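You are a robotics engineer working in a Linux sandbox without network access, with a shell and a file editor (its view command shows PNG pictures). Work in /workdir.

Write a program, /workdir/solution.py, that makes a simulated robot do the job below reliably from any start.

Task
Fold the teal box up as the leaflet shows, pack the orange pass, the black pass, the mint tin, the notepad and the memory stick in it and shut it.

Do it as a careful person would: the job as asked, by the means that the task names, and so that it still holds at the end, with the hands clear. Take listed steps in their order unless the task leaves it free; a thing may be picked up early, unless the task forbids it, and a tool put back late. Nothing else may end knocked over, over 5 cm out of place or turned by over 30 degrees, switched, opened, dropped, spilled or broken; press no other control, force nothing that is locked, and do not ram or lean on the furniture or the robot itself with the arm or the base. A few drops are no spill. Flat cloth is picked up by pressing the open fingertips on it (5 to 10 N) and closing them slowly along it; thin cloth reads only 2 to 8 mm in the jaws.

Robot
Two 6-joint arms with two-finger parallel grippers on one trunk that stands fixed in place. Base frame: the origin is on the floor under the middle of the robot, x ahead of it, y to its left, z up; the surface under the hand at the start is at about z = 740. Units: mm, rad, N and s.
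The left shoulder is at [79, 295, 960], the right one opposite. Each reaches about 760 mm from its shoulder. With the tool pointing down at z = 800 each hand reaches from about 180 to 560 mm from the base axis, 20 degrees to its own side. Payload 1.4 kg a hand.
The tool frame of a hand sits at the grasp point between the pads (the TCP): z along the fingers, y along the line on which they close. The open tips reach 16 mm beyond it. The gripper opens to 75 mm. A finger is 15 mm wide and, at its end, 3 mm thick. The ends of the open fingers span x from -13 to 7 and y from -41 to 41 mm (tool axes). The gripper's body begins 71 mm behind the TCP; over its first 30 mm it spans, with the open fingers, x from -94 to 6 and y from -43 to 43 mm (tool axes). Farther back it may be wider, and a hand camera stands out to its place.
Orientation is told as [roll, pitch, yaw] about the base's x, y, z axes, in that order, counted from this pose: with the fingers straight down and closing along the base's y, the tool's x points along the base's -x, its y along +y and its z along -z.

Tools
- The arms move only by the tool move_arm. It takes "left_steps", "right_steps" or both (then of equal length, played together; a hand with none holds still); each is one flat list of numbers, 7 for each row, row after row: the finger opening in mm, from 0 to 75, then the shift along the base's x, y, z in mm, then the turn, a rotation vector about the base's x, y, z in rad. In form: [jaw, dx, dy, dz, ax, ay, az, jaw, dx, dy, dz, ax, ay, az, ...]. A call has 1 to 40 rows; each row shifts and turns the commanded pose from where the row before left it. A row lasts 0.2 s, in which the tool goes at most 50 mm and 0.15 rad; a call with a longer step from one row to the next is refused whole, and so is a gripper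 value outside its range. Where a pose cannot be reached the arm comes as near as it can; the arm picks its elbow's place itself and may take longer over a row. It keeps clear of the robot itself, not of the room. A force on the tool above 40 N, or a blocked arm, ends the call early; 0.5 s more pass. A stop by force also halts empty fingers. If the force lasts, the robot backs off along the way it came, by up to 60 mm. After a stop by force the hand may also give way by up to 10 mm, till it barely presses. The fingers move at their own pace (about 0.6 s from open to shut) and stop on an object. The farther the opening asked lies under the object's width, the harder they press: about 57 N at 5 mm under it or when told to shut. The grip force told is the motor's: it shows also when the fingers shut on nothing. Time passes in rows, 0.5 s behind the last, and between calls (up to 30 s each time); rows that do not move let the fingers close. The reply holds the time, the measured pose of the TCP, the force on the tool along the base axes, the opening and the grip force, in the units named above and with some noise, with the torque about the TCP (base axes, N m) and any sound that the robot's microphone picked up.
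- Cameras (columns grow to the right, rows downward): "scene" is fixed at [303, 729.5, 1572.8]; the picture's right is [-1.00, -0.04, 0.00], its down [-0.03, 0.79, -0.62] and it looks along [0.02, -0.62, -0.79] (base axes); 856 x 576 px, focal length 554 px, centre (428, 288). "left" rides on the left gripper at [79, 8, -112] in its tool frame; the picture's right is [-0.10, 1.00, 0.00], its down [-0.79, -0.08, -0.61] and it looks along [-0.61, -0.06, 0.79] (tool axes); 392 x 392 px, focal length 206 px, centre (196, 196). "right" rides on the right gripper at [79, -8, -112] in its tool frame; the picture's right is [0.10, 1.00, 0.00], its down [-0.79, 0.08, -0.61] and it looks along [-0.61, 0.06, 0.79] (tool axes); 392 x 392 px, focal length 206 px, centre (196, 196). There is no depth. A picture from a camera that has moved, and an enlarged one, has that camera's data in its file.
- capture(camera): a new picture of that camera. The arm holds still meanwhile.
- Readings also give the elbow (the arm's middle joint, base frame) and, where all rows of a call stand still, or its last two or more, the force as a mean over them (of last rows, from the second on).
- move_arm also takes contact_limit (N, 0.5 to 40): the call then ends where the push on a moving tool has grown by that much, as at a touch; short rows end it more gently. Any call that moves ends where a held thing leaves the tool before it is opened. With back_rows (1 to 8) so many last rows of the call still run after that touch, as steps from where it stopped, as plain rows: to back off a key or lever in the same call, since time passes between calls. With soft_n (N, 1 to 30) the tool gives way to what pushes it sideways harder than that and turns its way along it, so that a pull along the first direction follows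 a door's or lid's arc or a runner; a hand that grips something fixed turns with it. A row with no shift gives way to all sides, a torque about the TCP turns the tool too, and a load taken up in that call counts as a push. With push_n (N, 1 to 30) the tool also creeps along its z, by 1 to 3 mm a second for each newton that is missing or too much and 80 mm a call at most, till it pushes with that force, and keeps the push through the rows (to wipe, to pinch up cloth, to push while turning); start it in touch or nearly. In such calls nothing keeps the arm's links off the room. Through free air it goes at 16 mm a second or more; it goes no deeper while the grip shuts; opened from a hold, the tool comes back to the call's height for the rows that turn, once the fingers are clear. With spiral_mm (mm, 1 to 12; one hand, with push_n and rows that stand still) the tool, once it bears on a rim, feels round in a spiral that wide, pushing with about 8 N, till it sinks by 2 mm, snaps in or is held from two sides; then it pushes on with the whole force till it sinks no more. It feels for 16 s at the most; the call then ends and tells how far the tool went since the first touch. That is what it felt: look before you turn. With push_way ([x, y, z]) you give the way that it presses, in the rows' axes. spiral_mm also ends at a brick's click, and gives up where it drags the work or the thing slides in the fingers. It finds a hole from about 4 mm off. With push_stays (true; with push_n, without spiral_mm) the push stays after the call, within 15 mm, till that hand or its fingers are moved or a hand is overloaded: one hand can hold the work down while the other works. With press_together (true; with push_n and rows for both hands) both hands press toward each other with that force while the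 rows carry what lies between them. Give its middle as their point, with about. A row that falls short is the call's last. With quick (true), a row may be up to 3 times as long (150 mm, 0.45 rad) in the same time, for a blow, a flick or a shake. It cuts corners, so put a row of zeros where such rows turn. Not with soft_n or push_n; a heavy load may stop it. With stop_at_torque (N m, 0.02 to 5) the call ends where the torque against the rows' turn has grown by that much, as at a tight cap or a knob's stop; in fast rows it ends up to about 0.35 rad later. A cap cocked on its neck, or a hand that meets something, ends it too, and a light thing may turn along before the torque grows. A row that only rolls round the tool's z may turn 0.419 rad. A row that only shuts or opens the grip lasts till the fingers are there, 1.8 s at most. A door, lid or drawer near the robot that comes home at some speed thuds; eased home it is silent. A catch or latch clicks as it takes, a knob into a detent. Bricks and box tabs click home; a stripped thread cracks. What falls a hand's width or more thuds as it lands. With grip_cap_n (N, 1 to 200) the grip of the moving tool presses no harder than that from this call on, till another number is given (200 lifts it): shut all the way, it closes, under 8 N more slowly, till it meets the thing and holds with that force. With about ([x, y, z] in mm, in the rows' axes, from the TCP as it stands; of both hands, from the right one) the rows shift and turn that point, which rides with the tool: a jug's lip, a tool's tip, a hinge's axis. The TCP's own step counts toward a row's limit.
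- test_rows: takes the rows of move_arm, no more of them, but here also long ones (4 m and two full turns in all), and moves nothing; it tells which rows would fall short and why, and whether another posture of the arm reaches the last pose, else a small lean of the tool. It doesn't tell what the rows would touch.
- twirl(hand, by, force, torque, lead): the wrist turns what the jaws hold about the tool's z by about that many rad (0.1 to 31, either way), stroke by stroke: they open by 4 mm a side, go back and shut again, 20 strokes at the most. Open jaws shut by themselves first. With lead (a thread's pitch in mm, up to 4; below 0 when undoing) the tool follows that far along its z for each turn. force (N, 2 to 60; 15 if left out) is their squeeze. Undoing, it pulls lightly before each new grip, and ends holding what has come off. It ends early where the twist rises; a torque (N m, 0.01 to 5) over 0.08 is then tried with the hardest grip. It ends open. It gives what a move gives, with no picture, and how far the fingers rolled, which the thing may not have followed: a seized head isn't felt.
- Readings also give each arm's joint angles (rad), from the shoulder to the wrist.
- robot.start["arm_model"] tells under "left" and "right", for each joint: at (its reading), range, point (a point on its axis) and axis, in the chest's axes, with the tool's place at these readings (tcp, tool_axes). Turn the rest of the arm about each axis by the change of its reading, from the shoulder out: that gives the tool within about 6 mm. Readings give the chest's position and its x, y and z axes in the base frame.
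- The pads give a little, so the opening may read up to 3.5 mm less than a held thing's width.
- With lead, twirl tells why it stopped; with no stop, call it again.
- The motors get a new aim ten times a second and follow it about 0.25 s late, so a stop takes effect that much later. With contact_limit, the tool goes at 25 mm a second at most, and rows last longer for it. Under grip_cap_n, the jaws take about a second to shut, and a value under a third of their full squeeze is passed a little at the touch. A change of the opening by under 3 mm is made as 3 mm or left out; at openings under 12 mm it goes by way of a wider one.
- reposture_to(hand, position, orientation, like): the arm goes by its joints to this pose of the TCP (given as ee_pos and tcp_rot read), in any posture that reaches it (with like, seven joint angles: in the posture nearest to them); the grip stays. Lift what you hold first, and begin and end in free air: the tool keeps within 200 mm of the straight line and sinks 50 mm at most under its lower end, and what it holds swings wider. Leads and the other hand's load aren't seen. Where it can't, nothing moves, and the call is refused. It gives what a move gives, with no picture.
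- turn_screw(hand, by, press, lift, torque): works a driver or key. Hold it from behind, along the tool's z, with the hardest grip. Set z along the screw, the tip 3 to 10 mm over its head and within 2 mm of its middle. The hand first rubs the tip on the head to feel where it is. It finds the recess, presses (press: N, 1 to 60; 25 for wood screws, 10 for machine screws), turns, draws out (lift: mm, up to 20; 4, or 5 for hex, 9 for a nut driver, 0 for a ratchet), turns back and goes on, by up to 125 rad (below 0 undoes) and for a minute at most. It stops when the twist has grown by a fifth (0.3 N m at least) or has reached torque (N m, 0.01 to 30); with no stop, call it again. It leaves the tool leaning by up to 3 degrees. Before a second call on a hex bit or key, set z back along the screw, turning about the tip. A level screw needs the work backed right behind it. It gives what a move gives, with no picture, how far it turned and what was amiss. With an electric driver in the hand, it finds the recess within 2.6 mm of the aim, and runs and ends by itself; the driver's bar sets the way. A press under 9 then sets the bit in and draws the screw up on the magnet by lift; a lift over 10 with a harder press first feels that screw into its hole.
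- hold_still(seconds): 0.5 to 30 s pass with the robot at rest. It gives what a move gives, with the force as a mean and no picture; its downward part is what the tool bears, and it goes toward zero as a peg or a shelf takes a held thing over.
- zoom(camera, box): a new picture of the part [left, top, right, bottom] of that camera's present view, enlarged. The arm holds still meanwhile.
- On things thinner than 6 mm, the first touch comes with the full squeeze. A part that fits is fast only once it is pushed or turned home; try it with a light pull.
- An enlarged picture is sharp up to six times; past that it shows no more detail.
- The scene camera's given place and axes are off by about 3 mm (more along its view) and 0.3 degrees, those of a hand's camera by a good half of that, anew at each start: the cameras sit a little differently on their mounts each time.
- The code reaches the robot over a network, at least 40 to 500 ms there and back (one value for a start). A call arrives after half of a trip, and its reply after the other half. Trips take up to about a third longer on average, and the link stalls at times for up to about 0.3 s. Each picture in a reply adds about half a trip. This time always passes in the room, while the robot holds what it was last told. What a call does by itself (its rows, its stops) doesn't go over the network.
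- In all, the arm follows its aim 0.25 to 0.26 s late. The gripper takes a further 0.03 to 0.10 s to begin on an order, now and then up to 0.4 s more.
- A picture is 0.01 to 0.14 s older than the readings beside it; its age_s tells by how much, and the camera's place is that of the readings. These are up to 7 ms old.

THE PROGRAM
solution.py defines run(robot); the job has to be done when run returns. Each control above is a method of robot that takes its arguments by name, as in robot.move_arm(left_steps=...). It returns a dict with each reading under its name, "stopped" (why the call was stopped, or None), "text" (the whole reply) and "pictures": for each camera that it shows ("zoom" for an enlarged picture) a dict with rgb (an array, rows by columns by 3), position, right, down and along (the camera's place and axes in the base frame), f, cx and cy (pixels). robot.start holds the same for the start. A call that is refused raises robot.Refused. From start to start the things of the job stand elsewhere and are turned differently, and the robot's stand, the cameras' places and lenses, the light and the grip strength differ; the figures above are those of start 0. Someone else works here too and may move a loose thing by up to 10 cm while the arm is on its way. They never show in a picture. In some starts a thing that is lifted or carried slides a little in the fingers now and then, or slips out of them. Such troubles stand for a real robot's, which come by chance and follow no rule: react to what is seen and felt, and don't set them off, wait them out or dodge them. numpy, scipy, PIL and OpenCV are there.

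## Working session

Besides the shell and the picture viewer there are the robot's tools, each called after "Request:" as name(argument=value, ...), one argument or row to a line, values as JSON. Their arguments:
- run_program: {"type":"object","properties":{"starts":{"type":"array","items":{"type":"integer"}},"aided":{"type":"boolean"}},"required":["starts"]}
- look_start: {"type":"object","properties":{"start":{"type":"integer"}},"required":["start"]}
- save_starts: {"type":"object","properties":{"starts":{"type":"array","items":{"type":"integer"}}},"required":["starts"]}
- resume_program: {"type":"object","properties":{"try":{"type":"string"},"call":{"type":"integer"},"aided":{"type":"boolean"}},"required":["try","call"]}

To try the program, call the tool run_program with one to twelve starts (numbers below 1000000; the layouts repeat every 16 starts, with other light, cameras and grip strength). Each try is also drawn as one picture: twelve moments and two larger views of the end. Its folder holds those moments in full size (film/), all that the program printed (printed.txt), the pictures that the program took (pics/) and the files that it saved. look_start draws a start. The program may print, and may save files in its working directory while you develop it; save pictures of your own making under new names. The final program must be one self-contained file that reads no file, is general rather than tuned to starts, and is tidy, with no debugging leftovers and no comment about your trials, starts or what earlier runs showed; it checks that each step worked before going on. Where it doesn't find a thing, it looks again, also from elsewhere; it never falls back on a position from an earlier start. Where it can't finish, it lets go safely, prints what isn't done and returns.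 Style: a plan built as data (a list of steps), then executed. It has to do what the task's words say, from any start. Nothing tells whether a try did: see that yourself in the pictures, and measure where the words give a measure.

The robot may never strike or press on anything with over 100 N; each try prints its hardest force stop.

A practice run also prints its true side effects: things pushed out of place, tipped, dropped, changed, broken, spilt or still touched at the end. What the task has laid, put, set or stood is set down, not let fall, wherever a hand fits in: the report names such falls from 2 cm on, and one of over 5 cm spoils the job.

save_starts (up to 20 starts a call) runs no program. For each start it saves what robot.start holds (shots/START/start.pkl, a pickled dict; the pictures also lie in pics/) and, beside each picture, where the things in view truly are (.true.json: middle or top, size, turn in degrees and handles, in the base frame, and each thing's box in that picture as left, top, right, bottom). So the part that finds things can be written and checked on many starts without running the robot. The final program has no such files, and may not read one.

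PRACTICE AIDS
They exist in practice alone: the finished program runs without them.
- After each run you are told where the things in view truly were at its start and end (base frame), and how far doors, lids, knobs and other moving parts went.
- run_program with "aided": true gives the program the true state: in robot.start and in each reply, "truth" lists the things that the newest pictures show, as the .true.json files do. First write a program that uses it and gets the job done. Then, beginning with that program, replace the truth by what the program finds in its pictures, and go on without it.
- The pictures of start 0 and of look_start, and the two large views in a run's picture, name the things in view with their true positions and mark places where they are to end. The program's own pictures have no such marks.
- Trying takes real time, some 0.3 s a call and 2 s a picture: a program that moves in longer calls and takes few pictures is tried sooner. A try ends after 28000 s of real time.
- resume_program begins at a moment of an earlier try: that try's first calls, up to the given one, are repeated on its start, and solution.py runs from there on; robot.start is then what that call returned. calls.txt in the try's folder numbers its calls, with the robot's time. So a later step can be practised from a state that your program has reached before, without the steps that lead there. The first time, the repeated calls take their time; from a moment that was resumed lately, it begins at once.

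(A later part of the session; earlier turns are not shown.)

```bash
cd /workdir/dev; cat geo.py arms.py
```

```text
import copy
import itertools
from typing import NamedTuple

import numpy as np
import cv2
from scipy.optimize import least_squares
from scipy.spatial.transform import Rotation

HANDS = ("left", "right")
TABLE = 740.0
CARD = 3.0
DOWN = np.diag([-1.0, 1.0, -1.0])
TIP = np.array([0, 0, 16.0])
UP = np.array([0, 0, 1.0])
FREE = np.zeros(3)


# ---------------------------------------------------------------- geometry

def vec(*a):
    return np.array(a, float)


def unit(a):
    return np.asarray(a, float) / max(np.linalg.norm(a), 1e-9)


def rot(v):
    return cv2.Rodrigues(np.asarray(v, float).reshape(3, 1))[0]


def rotvec(r):
    return Rotation.from_matrix(r).as_rotvec()


def pose(p=(0, 0, 0), r=None):
    t = np.eye(4)
    t[:3, 3] = p
    if r is not None:
        t[:3, :3] = r
    return t


def inv(t):
    return pose(-t[:3, :3].T @ t[:3, 3], t[:3, :3].T)


def put(t, p):
    return np.asarray(p, float) @ t[:3, :3].T + t[:3, 3]


def turn(point, axis, angle):
    r = rot(np.asarray(axis, float) * angle)
    return pose(point - r @ np.asarray(point, float), r)


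def flat_pose(x, y, yaw):
    return pose((x, y, TABLE), rot((0, 0, yaw)))


def yaw_of(t):
    return np.arctan2(t[1, 0], t[0, 0])


def wrap(a):
    return (a + np.pi) % (2 * np.pi) - np.pi


def gap(a, b):
    """The shift and the turn that lead from pose a to pose b."""
    return np.r_[b[:3, 3] - a[:3, 3], rotvec(b[:3, :3] @ a[:3, :3].T)]


def moved(t, d):
    return pose(t[:3, 3] + d[:3], rot(d[3:]) @ t[:3, :3])


def reading(reply, hand):
    r = Rotation.from_euler("xyz", reply[hand + "_tcp_rot"]).as_matrix()
    return pose(reply[hand + "_ee_pos"], r @ DOWN)


class Chain:
    """The six joints of one arm."""

    USED = [0, 1, 3, 4, 5, 6]

    def __init__(self, model):
        self.at = np.array(model["at"])[self.USED]
        self.range = np.array(model["range"])[self.USED]
        self.points = np.array(model["point"])[self.USED] + (0, 0, 960)
        self.axes = np.array([unit(model["axis"][j]) for j in self.USED])
        u, _, vt = np.linalg.svd(np.array(model["tool_axes"]).T)
        self.tool = pose(np.array(model["tcp"]) + (0, 0, 960), u @ vt)

    def forward(self, q):
        """The tool's pose, and each joint's point and axis."""
        t, points, axes = np.eye(4), [], []
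        for p, a, d in zip(self.points, self.axes, q - self.at):
            points.append(put(t, p))
            axes.append(t[:3, :3] @ a)
            t = t @ turn(p, a, d)
        return t @ self.tool, np.array(points), np.array(axes)

    def solve(self, goal, q):
        """The joint angles for a pose, found from q on, and the miss in mm."""
        q = np.array(q, float)
        for _ in range(40):
            t, points, axes = self.forward(q)
            miss = gap(t, goal) * (1, 1, 1, 200, 200, 200)
            if np.linalg.norm(miss) < 0.05:
                break
            jac = np.c_[np.cross(axes, t[:3, 3] - points), 200 * axes].T
            step = np.linalg.solve(jac.T @ jac + 25 * np.eye(6), jac.T @ miss)
            q = np.clip(q + step / max(1, np.abs(step).max() / 0.4), *self.range.T)
        return q, np.linalg.norm(miss)


# ---------------------------------------------------------------- pictures

class View:
    """A picture with the pose and the lens of its camera."""

    def __init__(self, picture):
        self.rgb = np.asarray(picture["rgb"])[..., :3].astype(np.float32)
        u, _, vt = np.linalg.svd(np.c_[picture["right"], picture["down"], picture["along"]])
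        self.pose = pose(picture["position"], u @ vt)
        self.f = picture["f"]
        self.centre = vec(picture["cx"], picture["cy"]) - 0.5
        r, g, b = np.moveaxis(self.rgb, 2, 0)
        self.tint = (g + b) / 2 - r
        r, g, b = np.moveaxis(cv2.GaussianBlur(self.rgb, (0, 0), 0.8), 2, 0)
        self.teal = (np.minimum(g, b) - r > 0.2 * g + 3) & (b > 0.72 * g) & (b < 1.45 * g)

    def project(self, points, camera=None):
        p = put(inv(self.pose if camera is None else camera), points)
        return self.centre + self.f * p[..., :2] / np.maximum(p[..., 2:], 1.0)

    def inside(self, px, margin=1):
        h, w = self.tint.shape
        return (px > margin).all(-1) & (px[..., 0] < w - 1 - margin) & (px[..., 1] < h - 1 - margin)


def sample(image, px):
    px = np.clip(px, -10, 3000).astype(np.float32)
    shape = px.shape[:-1]
    px = px.reshape(-1, shape[-1] if len(shape) > 1 else 1, 2)
    out = cv2.remap(image.astype(np.float32), px[..., 0], px[..., 1], cv2.INTER_LINEAR)
    return out.reshape(shape + image.shape[2:])


HALF_OUTLINE = [(0, -202), (41.5, -202), (42.5, -205.2), (74.5, -205.2), (75.5, -202), (100.3, -202), (103.5, -145),
                (109.5, -145), (109.5, -147.7), (147.3, -147.7), (157.1, -127.5), (157.1, -88.6), (159.1, -88.6),
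                (159.1, 88.6), (157.1, 88.6), (157.1, 127.5), (147.3, 147.7), (109.5, 147.7), (102.3, 151), (112, 153.5),
                (121.5, 159.5), (129, 168.5), (138, 184), (146.2, 199), (146.2, 292.7), (102.3, 309.7),
                (102.3, 317.7), (97.3, 317.7), (85.2, 361.5), (0, 361.5)]
OUTLINE = np.array(HALF_OUTLINE[1:-1] + [(-u, v) for u, v in HALF_OUTLINE[-2:0:-1]])


def outline_marks(spacing=5.0):
    """Points on the flat blank's longer straight edges, with their outward normals."""
    points, normals = [], []
    for a, b in zip(OUTLINE, np.roll(OUTLINE, -1, 0)):
        length = np.linalg.norm(b - a)
        if length > 20:
            t = (b - a) / length
            for s in np.arange(4, length - 3, spacing):
                points.append([*(a + s * t), CARD])
                normals.append([t[1], -t[0], 0])
    return np.array(points), np.array(normals)


def teal_edges(view, camera, points, normals, reach):
    """Where the teal ends along each normal: indices, pixels and the normals in the picture."""
    px = view.project(points, camera)
    along = view.project(points + np.cross(normals, (0, 0, 1)), camera) - px
    n = along[:, ::-1] * (1, -1) / np.maximum(np.linalg.norm(along, axis=1, keepdims=True), 1e-9)
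    n *= np.sign(((view.project(points + normals, camera) - px) * n).sum(1))[:, None]
    steps = np.arange(-reach - 4, reach + 4.01, 0.5)
    lines = px[:, None] + steps[None, :, None] * n[:, None]
    tint, teal = sample(view.tint, lines), sample(view.teal, lines) > 0.5
    light = sample(view.rgb[..., 0], lines)
    seen = view.inside(lines)
    found, where = [], []
    for i in range(len(px)):
        ends = [k for k in np.flatnonzero(teal[i, :-1] & ~teal[i, 1:]) if 8 <= k < len(steps) - 9
                and teal[i, k - 8:k].all() and not teal[i, k + 1:k + 9].any() and seen[i, k - 8:k + 9].all()
                and light[i, k + 6:k + 9].mean() > 1.6 * light[i, k - 8:k - 4].mean() + 8]
        if ends:
            k = min(ends, key=lambda k: abs(steps[k]))
            high, low = tint[i, k - 8:k - 5].mean(), tint[i, k + 6:k + 9].mean()
            share = np.clip((tint[i, k - 5:k + 6] - low) / max(high - low, 1), 0, 1)
            found.append(i)
            where.append(px[i] + n[i] * (steps[k - 5] - 0.25 + 0.5 * share.sum()))
    return np.array(found, int), np.array(where).reshape(-1, 2), n[found]

# ---------------------------------------------------------------- arms

class Arm:
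    """One arm: what it was told, what it reads, and how it truly stands for a reading."""

    MASSES = (1.2, 0.9, 0.45, 0.4, 0.6)
    STIFFNESS = vec(80, 80, 80, 15, 15, 15)
    FRICTION = np.radians([0.17, 0.42, 0.42, 0.27, 0.25, 0.28])
    push = np.zeros(3)
    aim = None
    SAG = np.radians([0, 0.07, 0.04, 0.43, 0.7, 0.05])
    PLAY_LOADED = np.radians([0, 0, 0, 0.12, 0.06, 0.06])
    PLAY_MOVED = np.radians([-0.12, -0.02, -0.02, -0.01, -0.05, -0.04])
    # joint zeros, shift and lean of the shoulder, shift and turn of the camera, more sag in joints 2 to 4
    USUAL = np.r_[np.zeros(10), -0.017, np.zeros(10)]
    SPREAD = np.r_[0.012, 0.015, 0.015, 0.05, 0.035, 0.04, 12, 3, 2.5, 0.003, 0.006, 0.002,
                   1.2, 1.5, 2.0, 0.002, 0.002, 0.002, 0.0004, 0.001, 0.002]

    def __init__(self, hand, start):
        self.hand = hand
        self.side = 1 if hand == "left" else -1
        self.chain = Chain(start["arm_model"][hand])
        self.errors = self.USUAL.copy()
        self.q = self.chain.at
        self.way = np.zeros(6)
        self.note(start)
        self.told, self.jaw = self.read, 75.0
        self.goal = self.now()
        self.trim = np.zeros(6)

    def note(self, reply):
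        q = np.array(reply[self.hand + "_joint angles"])[Chain.USED]
        self.way = np.where(np.abs(q - self.q) > 0.006, np.sign(q - self.q), self.way)
        self.q, self.read = q, reading(reply, self.hand)
        self.force = np.array(reply[self.hand + "_contact_force"])
        self.width = reply[self.hand + "_grip_width"]

    def load(self, q):
        """The torque of the arm's own weight on each joint."""
        t, p, axes = self.chain.forward(q)
        centres = np.array([*(p[1:4] + p[2:5]) / 2, p[5], put(t, (-40, 0, -90))])
        weights = np.outer(self.MASSES, (0, 0, -0.0098))
        return np.r_[0, [axes[j] @ np.cross(centres[j - 1:] - p[j], weights[j - 1:]).sum(0) for j in range(1, 6)]]

    def effort(self, q, push):
        """The torque that each joint needs for a push of the fingertips."""
        t, p, axes = self.chain.forward(q)
        return np.cross(axes, put(t, (0, 0, 16)) - p) @ push / 1000

    def bent(self, q, load, way, errors):
        """The tool's true pose at these joint readings."""
        q = q + errors[:6] + (self.SAG + np.r_[0, errors[18:21], 0, 0]) * load
        q = q + self.PLAY_LOADED * np.tanh(load / 0.05) + self.PLAY_MOVED * way
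        foot = self.chain.points[0]
        return pose(foot + errors[6:9], rot(errors[9:12])) @ pose(-foot) @ self.chain.forward(q)[0]

    def stance(self):
        """All that is needed to tell the present true pose under any errors."""
        return self.q, self.load(self.q) - self.effort(self.q, self.push), self.way, inv(self.chain.forward(self.q)[0]) @ self.read

    def now(self):
        q, load, way, rest = self.stance()
        return self.bent(q, load, way, self.errors) @ rest

    def camera(self, stance, mount, errors):
        q, load, way, rest = stance
        return self.bent(q, load, way, errors) @ rest @ pose(errors[12:15], rot(errors[15:18])) @ mount

    def order(self, goal, push, aim):
        """The pose to command for a true pose and a push. An aim is the joint angles meant and the way they last went."""
        q, way = aim
        told = self.chain.forward(q)[0]
        for _ in range(3):
            told = moved(told, gap(self.bent(q, self.load(q) - self.effort(q, push), way, self.errors), goal))
            q, miss = self.chain.solve(told, q)
            if miss > 10:
                break
        way = np.clip(way + (q - aim[0]) / 0.002, -1, 1)
        if miss < 1:
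            told = self.chain.forward(q + self.effort(q, push) / self.STIFFNESS + self.FRICTION * way)[0]
        return told, (q, way)

    def reach(self, goal):
        """How far inside its joint ranges the arm is at a true pose; below 0 where it can't get there."""
        q = vec(self.side * -np.arctan2(goal[1, 3] - 300 * self.side, goal[0, 3] - 60), 0.4, 1.8, 0.6, 1.57, 0)
        q, miss = self.chain.solve(goal, q)
        low, high = self.chain.range.T
        return min((q - low).min(), (high - q).min(), q[2] - 0.6) if miss < 1 else -miss / 100


def between(a, b, mm, rad, least=1):
    """Evenly spaced poses after a, up to b."""
    d = gap(a, b)
    n = int(max(1, np.ceil(least), np.ceil(np.linalg.norm(d[:3]) / mm), np.ceil(np.linalg.norm(d[3:]) / rad)))
    return [moved(a, d * (k + 1) / n) for k in range(n)]


class Body:
    """Moves both arms through true poses and takes pictures."""

    def __init__(self, robot):
        self.robot = robot
        self.arm = {hand: Arm(hand, robot.start) for hand in HANDS}
        self.reply = robot.start
        self.heard = ""
        self.scene = np.eye(4)

    def move(self, paths, jaws=None, mm=40.0, rad=0.13, **options):
        """Takes each hand through its list of poses. Returns why it was stopped, or None."""
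        plans = {}
        for hand, path in paths.items():
            arm = self.arm[hand]
            arm.jaw = float((jaws or {}).get(hand, arm.jaw))
            goals = [(arm.goal, arm.push)]
            for point in path:
                goal, push, pace = (*point, mm)[:3] if isinstance(point, tuple) else (point, np.zeros(3), mm)
                last, before = goals[-1]
                steps = between(last, goal, pace, rad, np.linalg.norm(push - before) / min(pace / 2, 4))
                goals += [(step, before + (push - before) * (k + 1) / len(steps)) for k, step in enumerate(steps)]
            arm.aim, told, plans[hand] = arm.aim or (arm.q, arm.way), arm.told, []
            for goal, push in goals[1:]:
                order, arm.aim = arm.order(moved(goal, arm.trim), push, arm.aim)
                plans[hand] += [(step, goal, push) for step in between(told, order, 48, 0.148)]
                told = order
        count = max(map(len, plans.values()))
        for first in range(0, count, 40):
            chunks, rows = {}, {}
            for hand, plan in plans.items():
                arm = self.arm[hand]
                chunks[hand] = (plan + plan[-1:] * count)[first:min(first + 40, count)]
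                told = [arm.told] + [step for step, *_ in chunks[hand]]
                rows[hand + "_steps"] = [round(float(x), 5) for a, b in zip(told, told[1:]) for x in (arm.jaw, *gap(a, b))]
            self.take(self.robot.move_arm(**rows, **options))
            for hand, chunk in chunks.items():
                arm = self.arm[hand]
                if self.reply["stopped"]:
                    steps = [arm.told] + [step for step, *_ in chunk]
                    line = [p for a, b in zip(steps, steps[1:]) for p in between(a, b, 0.5, 0.004)]
                    arm.told = min(line, key=lambda p: np.linalg.norm(gap(p, arm.read) * (1, 1, 1, 100, 100, 100)))
                    arm.goal = moved(arm.now(), gap(arm.read, arm.told))
                    arm.trim, arm.push, arm.aim = np.zeros(6), np.zeros(3), None
                elif hand + " hand out of reach" in self.reply["text"]:
                    arm.told, arm.goal, arm.trim, arm.push, arm.aim = arm.read, arm.now(), np.zeros(6), np.zeros(3), None
                else:
                    arm.told, arm.goal, arm.push = chunk[-1]
            if self.reply["stopped"] or "out of reach" in self.reply["text"]:
                say("STOP", self.reply["stopped"], [l[:5]+l[l.find("can:")+4:] for l in self.reply["text"].split("\n") if "out of reach" in l])
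                return self.reply["stopped"] or "out of reach"
        return None

    def take(self, reply):
        self.reply = reply
        self.heard += " ".join(line for line in reply["text"].split("\n") if "sound" in line or "heard" in line)
        for arm in self.arm.values():
            arm.note(reply)

    def go(self, hand, *path, jaw=None, **options):
        return self.move({hand: path}, None if jaw is None else {hand: jaw}, **options)

    def settle(self, hand, within=0.8, tries=3):
        """Takes out what the joints' friction left between the hand and its goal."""
        arm = self.arm[hand]
        for _ in range(tries):
            miss = gap(arm.now(), arm.goal)[:3]
            if np.linalg.norm(miss) < within:
                break
            arm.trim[:3] = np.clip(arm.trim[:3] + 0.8 * miss, -5, 5)
            self.go(hand, arm.goal)

    def look(self, camera, box=None):
        """A picture with its camera's true pose."""
        reply = self.robot.capture(camera=camera) if box is None else self.robot.zoom(camera=camera, box=box)
        view = View(reply["pictures"][camera if box is None else "zoom"])
        if camera == "scene":
            view.pose = view.pose @ self.scene
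        else:
            arm = self.arm[camera]
            view.stance, view.mount = arm.stance(), inv(arm.read) @ view.pose
            view.pose = arm.camera(view.stance, view.mount, arm.errors)
        return view


def tool(yaw, lean=0.0, toward=0.0):
    """The tool turned by yaw from straight down, its fingers then swung by lean toward a compass direction (degrees)."""
    yaw, lean, toward = np.radians([yaw, lean, toward])
    return rot(lean * vec(np.sin(toward), -np.cos(toward), 0)) @ rot((0, 0, yaw)) @ DOWN


def at(point, r, tip=(0, 0, 16)):
    """The tool's pose that puts a point of the tool at a point of the room."""
    return pose(np.asarray(point, float) - r @ np.asarray(tip, float), r)


def raised(t, dz):
    return pose((0, 0, dz)) @ t


# ---------------------------------------------------------------- finding the blank, and the robot's own errors

def find_blank(view):
    """The flat blank's pose from a picture of the whole table, and the share of it that was seen."""
    cell = 5.0
    x, y = np.meshgrid(np.arange(-150, 1150, cell), np.arange(-900, 900, cell))
    px = view.project(np.dstack([x, y, np.full_like(x, TABLE + CARD)]))
    teal = sample(view.teal, px) * view.inside(px)
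    best = (-np.inf, None)
    for yaw in np.radians(np.arange(0, 360, 3)):
        shape = np.zeros((171, 171), np.uint8)
        corners = OUTLINE @ rot((0, 0, yaw))[:2, :2].T / cell + 85
        cv2.fillPoly(shape, [np.round(corners * 16).astype(np.int32)], 1, shift=4)
        pattern = 2.5 * shape - 1.5 * cv2.dilate(shape, np.ones((9, 9), np.uint8))
        _, score, _, (i, j) = cv2.minMaxLoc(cv2.matchTemplate(teal.astype(np.float32), pattern.astype(np.float32), cv2.TM_CCORR))
        best = max(best, (score / shape.sum(), (x[0, i + 85], y[j + 85, 0], yaw)), key=lambda b: b[0])
    place = np.array(best[1])
    marks, normals = outline_marks()
    for reach in (8, 4, 3):
        frame = flat_pose(*place)
        i, px, n = teal_edges(view, view.pose, put(frame, marks), normals @ frame[:3, :3].T, reach)
        if len(i) > 20:
            place = least_squares(lambda p: ((view.project(put(flat_pose(*p), marks[i])) - px) * n).sum(1),
                                  place, loss="cauchy", x_scale=(1, 1, 0.005)).x
    return flat_pose(*place), best[0]


def match_outline(view, frame):
    """The blank's edges in a picture whose camera may be some degrees off: marks, pixels and normals."""
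    marks, normals = outline_marks()
    points, ways = put(frame, marks), normals @ frame[:3, :3].T
    inner, outer = view.project(points - 7 * ways), view.project(points + 7 * ways)
    shifts = np.stack(np.meshgrid(*[np.arange(-36, 37, 3)] * 2), -1).reshape(-1, 1, 2)
    best = (-1, None)
    for roll in np.radians(np.arange(-6, 7, 2)):
        r = rot((0, 0, roll))[:2, :2]
        a, b = [(p - view.centre) @ r.T + view.centre + shifts for p in (inner, outer)]
        hits = (sample(view.teal, a) * (1 - sample(view.teal, b)) * view.inside(a) * view.inside(b)).sum(1)
        k = hits.argmax()
        best = max(best, (hits[k], vec(shifts[k, 0, 1] / view.f, -shifts[k, 0, 0] / view.f, -roll)), key=lambda b: b[0])
    spread = vec(10, 10, 10, 0.06, 0.06, 0.06)
    x = np.r_[0, 0, 0, best[1]]
    camera = lambda x: view.pose @ pose(x[:3], rot(x[3:]))
    for reach, noise in ((12, 3), (8, 1.5), (4, 0.6), (3, 0.4)):
        i, px, n = teal_edges(view, camera(x), points, ways, reach)
        if len(i) < 40:
            return None
        off = lambda x: ((view.project(points[i], camera(x)) - px) * n).sum(1)
        x = least_squares(lambda x: np.r_[off(x) / noise, x / spread], x, loss="cauchy", x_scale=spread).x
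    good = np.abs(off(x)) < 1.2
    return (marks[i][good], px[good], n[good]) if good.mean() > 0.8 else None


def fit_arm(arm, shots, frame):
    """Sets the arm's errors to those that best explain its camera's pictures. Returns each picture's misfit (px)."""
    def offsets(x):
        errors = Arm.USUAL + x[:-1] * Arm.SPREAD
        return [((view.project(put(frame, marks[::2]), arm.camera(view.stance, view.mount, errors)) - px[::2]) * n[::2]).sum(1)
                + 0.4 * x[-1] - 0.4 for view, (marks, px, n) in shots]

    def misfit(x):
        return np.r_[np.concatenate([off / np.sqrt(1.5 ** 2 + np.mean(off ** 2)) for off in offsets(x)]), x]

    x = least_squares(lambda x: np.r_[np.concatenate(offsets(x)) / 10, x], np.zeros(len(Arm.USUAL) + 1), max_nfev=6).x
    x = least_squares(misfit, x, max_nfev=20).x
    arm.errors = Arm.USUAL + x[:-1] * Arm.SPREAD
    arm.goal = moved(arm.now(), gap(arm.read, arm.told))
    return np.array([np.sqrt(np.mean(off ** 2)) for off in offsets(x)])
```

```bash
cd /workdir/dev; cat box.py room.py moves.py
```

```text
# ---------------------------------------------------------------- the box

def _mirrored(half):
    return half + [(x, -y) for x, y in half[::-1]]


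_SIDE = _mirrored([(0, 88.3), (52.5, 88.3)])
_EAR = [(0, 23.8), (59.4, 23.8), (59.4, -14), (39.2, -23.8), (0, -23.8)]
_WING = [(0, 80), (10, 77.7), (19.5, 71.7), (27, 62.7), (36, 47.2), (44.2, 32.2), (44.2, -61.5), (0, -78.5)]
_flip = lambda outline: [(x, -y) for x, y in outline[::-1]]
# Each panel: its parent, the middle of its crease and its heading in the parent's axes, and its outline in its own
# axes (x away from the crease, z toward the inside of the box).
PANELS = {
    "floor": (None, (0, 0), 0, _mirrored([(-106.6, 91.6), (106.6, 91.6)])),
    "left side": ("floor", (-106.6, 0), 180, _SIDE),
    "right side": ("floor", (106.6, 0), 0, _SIDE),
    "left front ear": ("left side", (26.7, 88.3), 90, _EAR),
    "right front ear": ("right side", (26.7, -88.3), -90, _flip(_EAR)),
    "left back ear": ("left side", (26.7, -88.3), -90, _flip(_EAR)),
    "right back ear": ("right side", (26.7, 88.3), 90, _EAR),
    "front wall": ("floor", (0, -91.6), -90, _mirrored([(0, 104), (53.4, 104)])),
    "wall top": ("front wall", (53.4, 0), 0, _mirrored([(0, 103.5), (6.7, 103.5)])),
    "inner wall": ("wall top", (6.7, 0), 0, _mirrored([(0, 103.5), (50.3, 100.3)])),
    "back wall": ("floor", (0, 91.7), 90, _mirrored([(0, 104), (52.8, 104)])),
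    "lid": ("back wall", (52.8, 0), 0, _mirrored([(0, 102), (173.2, 102)])),
    "left lid wing": ("lid", (86.7, 102), 90, _WING),
    "right lid wing": ("lid", (86.7, -102), -90, _flip(_WING)),
    "lid flap": ("lid", (173.2, 0), 0, _mirrored([(0, 97.3), (43.8, 85.2)])),
}
NAMES = list(PANELS)
BOUNDS = np.array([[[*np.min(p[3], 0), -CARD / 2], [*np.max(p[3], 0), CARD / 2]] for p in PANELS.values()])
LENGTH = dict(zip(NAMES, BOUNDS[:, 1, 0]))
CREASE_MOMENT = 0.95


class Box:
    """Where the box stands, and how far each crease is folded (degrees)."""

    def __init__(self, frame, angles=None):
        self.frame = frame
        self.angles = dict.fromkeys(NAMES, 0.0) | (angles or {})
        self.creases, self.poses = {}, {}
        for name, (parent, (x, y), heading, _) in PANELS.items():
            base = self.poses[parent] if parent else frame @ pose((0, 0, CARD / 2))
            self.creases[name] = base @ pose((x, y, 0), rot((0, 0, np.radians(heading))))
            self.poses[name] = self.creases[name] @ pose(r=rot((0, -np.radians(self.angles[name]), 0)))

    def folded(self, angles):
        return Box(self.frame, self.angles | angles)

    def distances(self, points):
        """From each point to each panel."""
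        poses = np.array(list(self.poses.values()))
        local = np.einsum("...pj,pjk->...pk", points[..., None, :] - poses[:, :3, 3], poses[:, :3, :3])
        return np.linalg.norm(local - np.clip(local, BOUNDS[:, 0], BOUNDS[:, 1]), axis=-1)


def resistance(name):
    """The moment (N mm) under which a panel's crease gives."""
    low, high = BOUNDS[NAMES.index(name), :, 1]
    return CREASE_MOMENT * (high - low)

# ---------------------------------------------------------------- keeping clear

FINGER_BALLS = np.array([(x, z, r) for z, r, xs in ((13, 2.5, (-3, 3)), (3, 3, (-11, -4, 3)), (-10, 5, (-23, -10, 2)),
                         (-25, 8, (-36, -18, 0)), (-42, 11, (-55, -30, -4)), (-55, 14, (-88, -62, -35, -7))) for x in xs])
HAND_BALLS = np.array([(x, y, -74, 17) for x in (-81, -43, -5) for y in (-52, -18, 18, 52)]
                      + [(-44.5, 0, z, 32) for z in (-105, -140, -175)] + [(-85, 0, -100, 14)]
                      + [(x, 0, -125, 9) for x in (0, 25, 50)] + [(84, 0, -122, 24)])
FINGERS = 2 * len(FINGER_BALLS)
RADII = np.r_[FINGER_BALLS[:, 2], FINGER_BALLS[:, 2], HAND_BALLS[:, 3], 38, 42, [36] * 5, 48]
# The closed fingers' edges: x and half thickness at each z of the tool.
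_Z = np.arange(16, -56, -2.0)
FINGER_EDGES = np.array([(x, side * np.interp(-z, (-16, 0, 15, 40, 55), (3, 6, 12, 22, 30)), z) for z in _Z for side in (-1, 1)
                         for x in (6.5, -np.interp(-z, (-16, 0, 20, 40, 55), (6, 18, 38, 60, 100)))])


def posture(arm, poses):
    """For true poses: the joint angles, how far they lie inside their ranges, and the elbow, wrist joint and wrist."""
    r = poses[..., :3, :3]
    wrist = poses[..., :3, 3] - r @ vec(44.1, 0, 166.3)
    d = wrist - vec(60, 300 * arm.side, 960) - arm.errors[6:9]
    bearing = np.arctan2(d[..., 1], d[..., 0])
    out = np.stack([np.cos(bearing), np.sin(bearing), 0 * bearing], -1)
    across = (np.cross((0, 0, 1), out)[..., None, :] @ r)[..., 0, :]
    pitch = np.arctan2((out * r[..., 2]).sum(-1), r[..., 2, 2]) % (2 * np.pi)
    x, z = np.hypot(d[..., 0], d[..., 1]) - 20 - 74 * np.sin(pitch), d[..., 2] - 74 * np.cos(pitch)
    fold = (x ** 2 + z ** 2 - 264 ** 2 - 252.2 ** 2) / (2 * 264 * 252.2)
    bend = np.arccos(np.clip(fold, -1, 1))
    upper = np.arctan2(x, z) - np.arctan2(252.2 * np.sin(bend), 264 + 252.2 * np.cos(bend))
    q = np.stack([-arm.side * bearing, upper, bend + 0.24, pitch - upper - bend - 0.24,
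                  np.pi / 2 + arm.side * np.arcsin(across[..., 2]), -arm.side * np.arctan2(across[..., 0], across[..., 1])], -1)
    low, high = arm.chain.range.T
    inside = np.minimum(q - arm.errors[:6] - low, high - q + arm.errors[:6]).min(-1)
    inside = np.minimum(inside, np.where(fold < 1, bend - 0.45, 0.55 - fold))
    along = lambda angle: out * np.sin(angle)[..., None] + vec(0, 0, 1) * np.cos(angle)[..., None]
    joint = wrist - 74 * along(pitch)
    return q, inside, (joint - 252.2 * along(upper + bend), joint, wrist, along(pitch + np.pi / 2))


def balls(arm, poses, jaw):
    """The middles of balls that fill the hand and the forearm, and how far the joints lie inside their ranges."""
    x, z, r = FINGER_BALLS.T
    local = np.r_[np.c_[x, jaw / 2 + r, z], np.c_[x, -jaw / 2 - r, z], HAND_BALLS[:, :3]]
    hand = poses[..., None, :3, 3] + local @ np.swapaxes(poses[..., :3, :3], -1, -2)
    _, inside, (elbow, joint, wrist, normal) = posture(arm, poses)
    links = [wrist - 45 * normal] + [joint + (elbow - joint) * k / 6 for k in range(7)]
    return np.concatenate([hand, np.stack(links, -2)], -2), inside


def apart(a, b):
    """The least gap between two hands' balls, over all their poses."""
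    square = (a ** 2).sum(-1)[..., None] + (b ** 2).sum(-1)[..., None, :] - 2 * a @ np.swapaxes(b, -1, -2)
    return (np.sqrt(np.maximum(square, 0)) - RADII[:, None] - RADII).min()


class Room:
    """What the hands have to keep clear of. A score of 1 is ample room; below 0 they touch."""

    def __init__(self, box):
        self.box = box
        self.far = np.inf
        self.things = {}

    def score(self, centres, inside, box=None, touched=(), low=False):
        """For each pose of a hand; touched names what its fingers are meant to meet."""
        x, y, z = np.moveaxis(centres, -1, 0)
        stand = np.hypot(np.maximum(x - 140, 0), np.maximum(z - 880, 0)) - 18
        shoulder = np.hypot(np.hypot(x - 60, np.abs(y) - 300), np.maximum(np.abs(z - 950) - 50, 0)) - 55
        gaps = (box or self.box).distances(centres) - RADII[:, None]
        for name in touched:
            if name in NAMES:
                gaps[..., :FINGERS, NAMES.index(name)] = np.inf
        table = z - TABLE - RADII
        if low:
            table[..., :FINGERS][..., RADII[:FINGERS] < 6] = np.inf
        small = np.where(RADII < 10, 6.0, 14.0)
        terms = [(stand - RADII) / 25, (shoulder - RADII) / 45, gaps.min(-1) / small, table / small,
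                 ((self.far - x) * 0.85 + 0.53 * (z - TABLE) - RADII) / 20]
        for name, (centre, radius) in self.things.items():
            if name not in touched:
                flat = np.maximum(np.hypot(x - centre[0], y - centre[1]) - radius, 0)
                terms.append((np.hypot(flat, np.maximum(z - TABLE - 20, 0)) - RADII) / small)
        self.terms = [float(inside.min() / 0.3)] + [float(t.min()) for t in terms]
        return np.minimum(np.min(terms, (0, -1)), inside / 0.3)

# ---------------------------------------------------------------- choosing and making moves

class Trouble(Exception):
    """A step can't go on as planned."""


class Point(NamedTuple):
    """A pose of a hand, its push there, its pace toward it (mm a row), the box then, and the way that matters."""
    pose: np.ndarray
    push: np.ndarray = FREE
    pace: float = 15.0
    box: Box = None
    way: np.ndarray = None

    def shifted(self, shift, pace=None):
        return self._replace(pose=pose(shift) @ self.pose, pace=pace or self.pace)

    def clear(self, shift, pace=15.0):
        return Point(pose(shift) @ self.pose, FREE, pace, self.box)

    def hover(self, height=72.0):
        return self.clear(UP * max(TABLE + height - put(self.pose, TIP)[2], 10), 25.0)


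class Stroke:
    """One way for a hand to do something, as named lists of points."""

    def __init__(self, hand, jaw, touched, dislike, **parts):
        self.hand, self.jaw, self.touched, self.dislike = hand, jaw, touched, dislike
        self.__dict__.update(parts)
        self.points = sum(parts.values(), [])
        self.poses = np.array([point.pose for point in self.points])


def grid(*values):
    return itertools.product(*values)


def touching(box, name, r, tip, way):
    """The pose in which the closed fingers, slid back along way from the place tip, just touch a panel."""
    edges = FINGER_EDGES @ r.T
    origin = tip - r[:, 2] * 16
    origin[2] = tip[2] - edges[:, 2].min()
    panel = inv(box.poses[name])
    d = panel[:3, :3] @ way
    t = (BOUNDS[NAMES.index(name)][:, None] - put(panel, origin + edges)) / np.where(np.abs(d) < 1e-6, 1e-6, d)
    enter, leave = t.min(0).max(1), t.max(0).min(1)
    return pose(origin + way * (leave[enter < leave].max() if (enter < leave).any() else 0), r)


class Hands:
    """Picks among ways to do a thing the one with the most room, and takes the hands there."""

    def __init__(self, body, room):
        self.body, self.room, self.arm = body, room, body.arm

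    def rate(self, strokes, keep=40):
        """The best strokes that leave room, each with its balls and its score."""
        for s in strokes:
            s.score = min(posture(self.arm[s.hand], s.poses)[1].min() / 0.3, 1) - s.dislike
        rated = []
        for s in sorted(strokes, key=lambda s: -s.score):
            if s.score < -0.5 or len(rated) >= keep and s.score <= rated[keep - 1].score:
                break
            s.balls, inside = balls(self.arm[s.hand], s.poses, s.jaw)
            s.room = min(1, *[self.room.score(c, i, p.box, s.touched, True) for c, i, p in zip(s.balls, inside, s.points)])
            s.score = s.room - s.dislike
            rated = sorted(rated + [s], key=lambda s: -s.score)
        return [s for s in rated[:keep] if s.room > 0]

    def choose(self, works, holds=None, together=False):
        """The best stroke, or the best pair of strokes for the two hands."""
        best = (-np.inf, None)
        for hand in HANDS:
            others = holds and self.rate([s for s in holds if s.hand != hand], 120)
            for work in self.rate([s for s in works if s.hand == hand]):
                if holds is None:
                    best = max(best, (work.score, work), key=lambda b: b[0])
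                for hold in others or ():
                    if min(work.room, hold.room) - work.dislike - hold.dislike > best[0]:
                        room = min(work.room, hold.room, apart(work.balls, hold.balls if together else hold.balls[3]) / 40)
                        if room > 0:
                            best = max(best, (room - work.dislike - hold.dislike, (work, hold)), key=lambda b: b[0])
        if best[1] is None:
            raise Trouble("no room for the hands")
        say("choose", round(best[0], 2), *[f"{s.hand} {np.array(getattr(s, 'tag', 0)).round()} {s.room:.2f}" for s in (best[1] if holds else [best[1]])])
        return best[1]

    def route(self, hand, start, goal, jaw, other):
        """The best way from one pose to another, past the other hand's balls, and its score."""
        arm = self.arm[hand]
        ends = posture(arm, np.array([start, goal]))[0]
        count = int(max(np.abs(ends[1] - ends[0]).max() / 0.12, np.linalg.norm(gap(start, goal)[:3]) / 30)) + 1
        t = np.linspace(0, 1, count + 1)
        line = np.array([pose(arm.errors[6:9]) @ arm.chain.forward(ends[0] + k * (ends[1] - ends[0]))[0] for k in t])
        line[0], line[-1] = start, goal
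        best = (-np.inf, None)
        for k, (back, aside, up) in enumerate(DETOURS):
            path = line.copy()
            path[:, :3, 3] += np.minimum(1.3 * np.sin(np.pi * t), 1)[:, None] * vec(-back, aside * arm.side, up)
            centres, inside = balls(arm, path, jaw)
            room = np.minimum(self.room.score(centres, inside), [apart(c, other) / 40 for c in centres])
            wanted = min(1, room[0], room[-1])
            best = max(best, (room.min() - 0.03 * k, list(path[1:])), key=lambda b: b[0])
            if room.min() > wanted - 0.1:
                break
        return best

    def arrive(self, goals, jaws=None):
        """Takes the hands to these poses, one after the other, by way of their resting places where that is safer."""
        jaws = {hand: arm.jaw for hand, arm in self.arm.items()} | (jaws or {})
        direct = list(goals.items())
        plans = [direct, direct[::-1]] + [[(hand, PARK[hand])] + order for order in (direct, direct[::-1]) for hand in goals]
        best = (-np.inf, None)
        for plan in plans[::len(goals) % 2 + 1]:
            where, legs = {hand: arm.goal for hand, arm in self.arm.items()}, []
            for hand, goal in plan:
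                other = HANDS[hand == "left"]
                blocking = balls(self.arm[other], where[other], max(jaws[other], self.arm[other].jaw))[0]
                legs.append((*self.route(hand, where[hand], goal, max(jaws[hand], self.arm[hand].jaw), blocking), hand))
                where[hand] = goal
            best = max(best, (min(leg[0] for leg in legs) - 0.05 * len(legs), legs), key=lambda b: b[0])
            if best[0] > 0.5:
                break
        if best[0] < 0.3: say("route", round(best[0], 2))
        for _, path, hand in best[1]:
            self.arm[hand].trim = np.zeros(6)
            self.must(self.body.go(hand, *path, jaw=jaws[hand], mm=48, rad=0.145))

    @staticmethod
    def must(stopped):
        if stopped:
            raise Trouble(f"the arm was stopped ({stopped})")

    def follow(self, hand, points, **options):
        self.must(self.body.go(hand, *points, **options))

    def lag(self, hand):
        arm = self.arm[hand]
        return put(arm.goal, TIP) - put(arm.now(), TIP)

    def trace(self, hand, point, within=np.inf):
        """Goes to a point, and makes up for what the fingertips fell short along its way."""
        for _ in range(5):
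            self.follow(hand, [point])
            short = self.lag(hand) @ point.way
            if np.isfinite(within) and short < within:
                break
            self.arm[hand].trim[:3] += point.way * np.clip(0.8 * short, -5, 8)
            if short < within:
                break
        return short

    def relax(self, hand, points):
        self.arm[hand].trim = np.zeros(6)
        self.follow(hand, points)


DETOURS = [(0, 0, 0), (0, 0, 50), (40, 0, 100), (0, 90, 40), (40, 90, 110), (60, 0, 170), (50, 180, 90), (80, 120, 190)]
```

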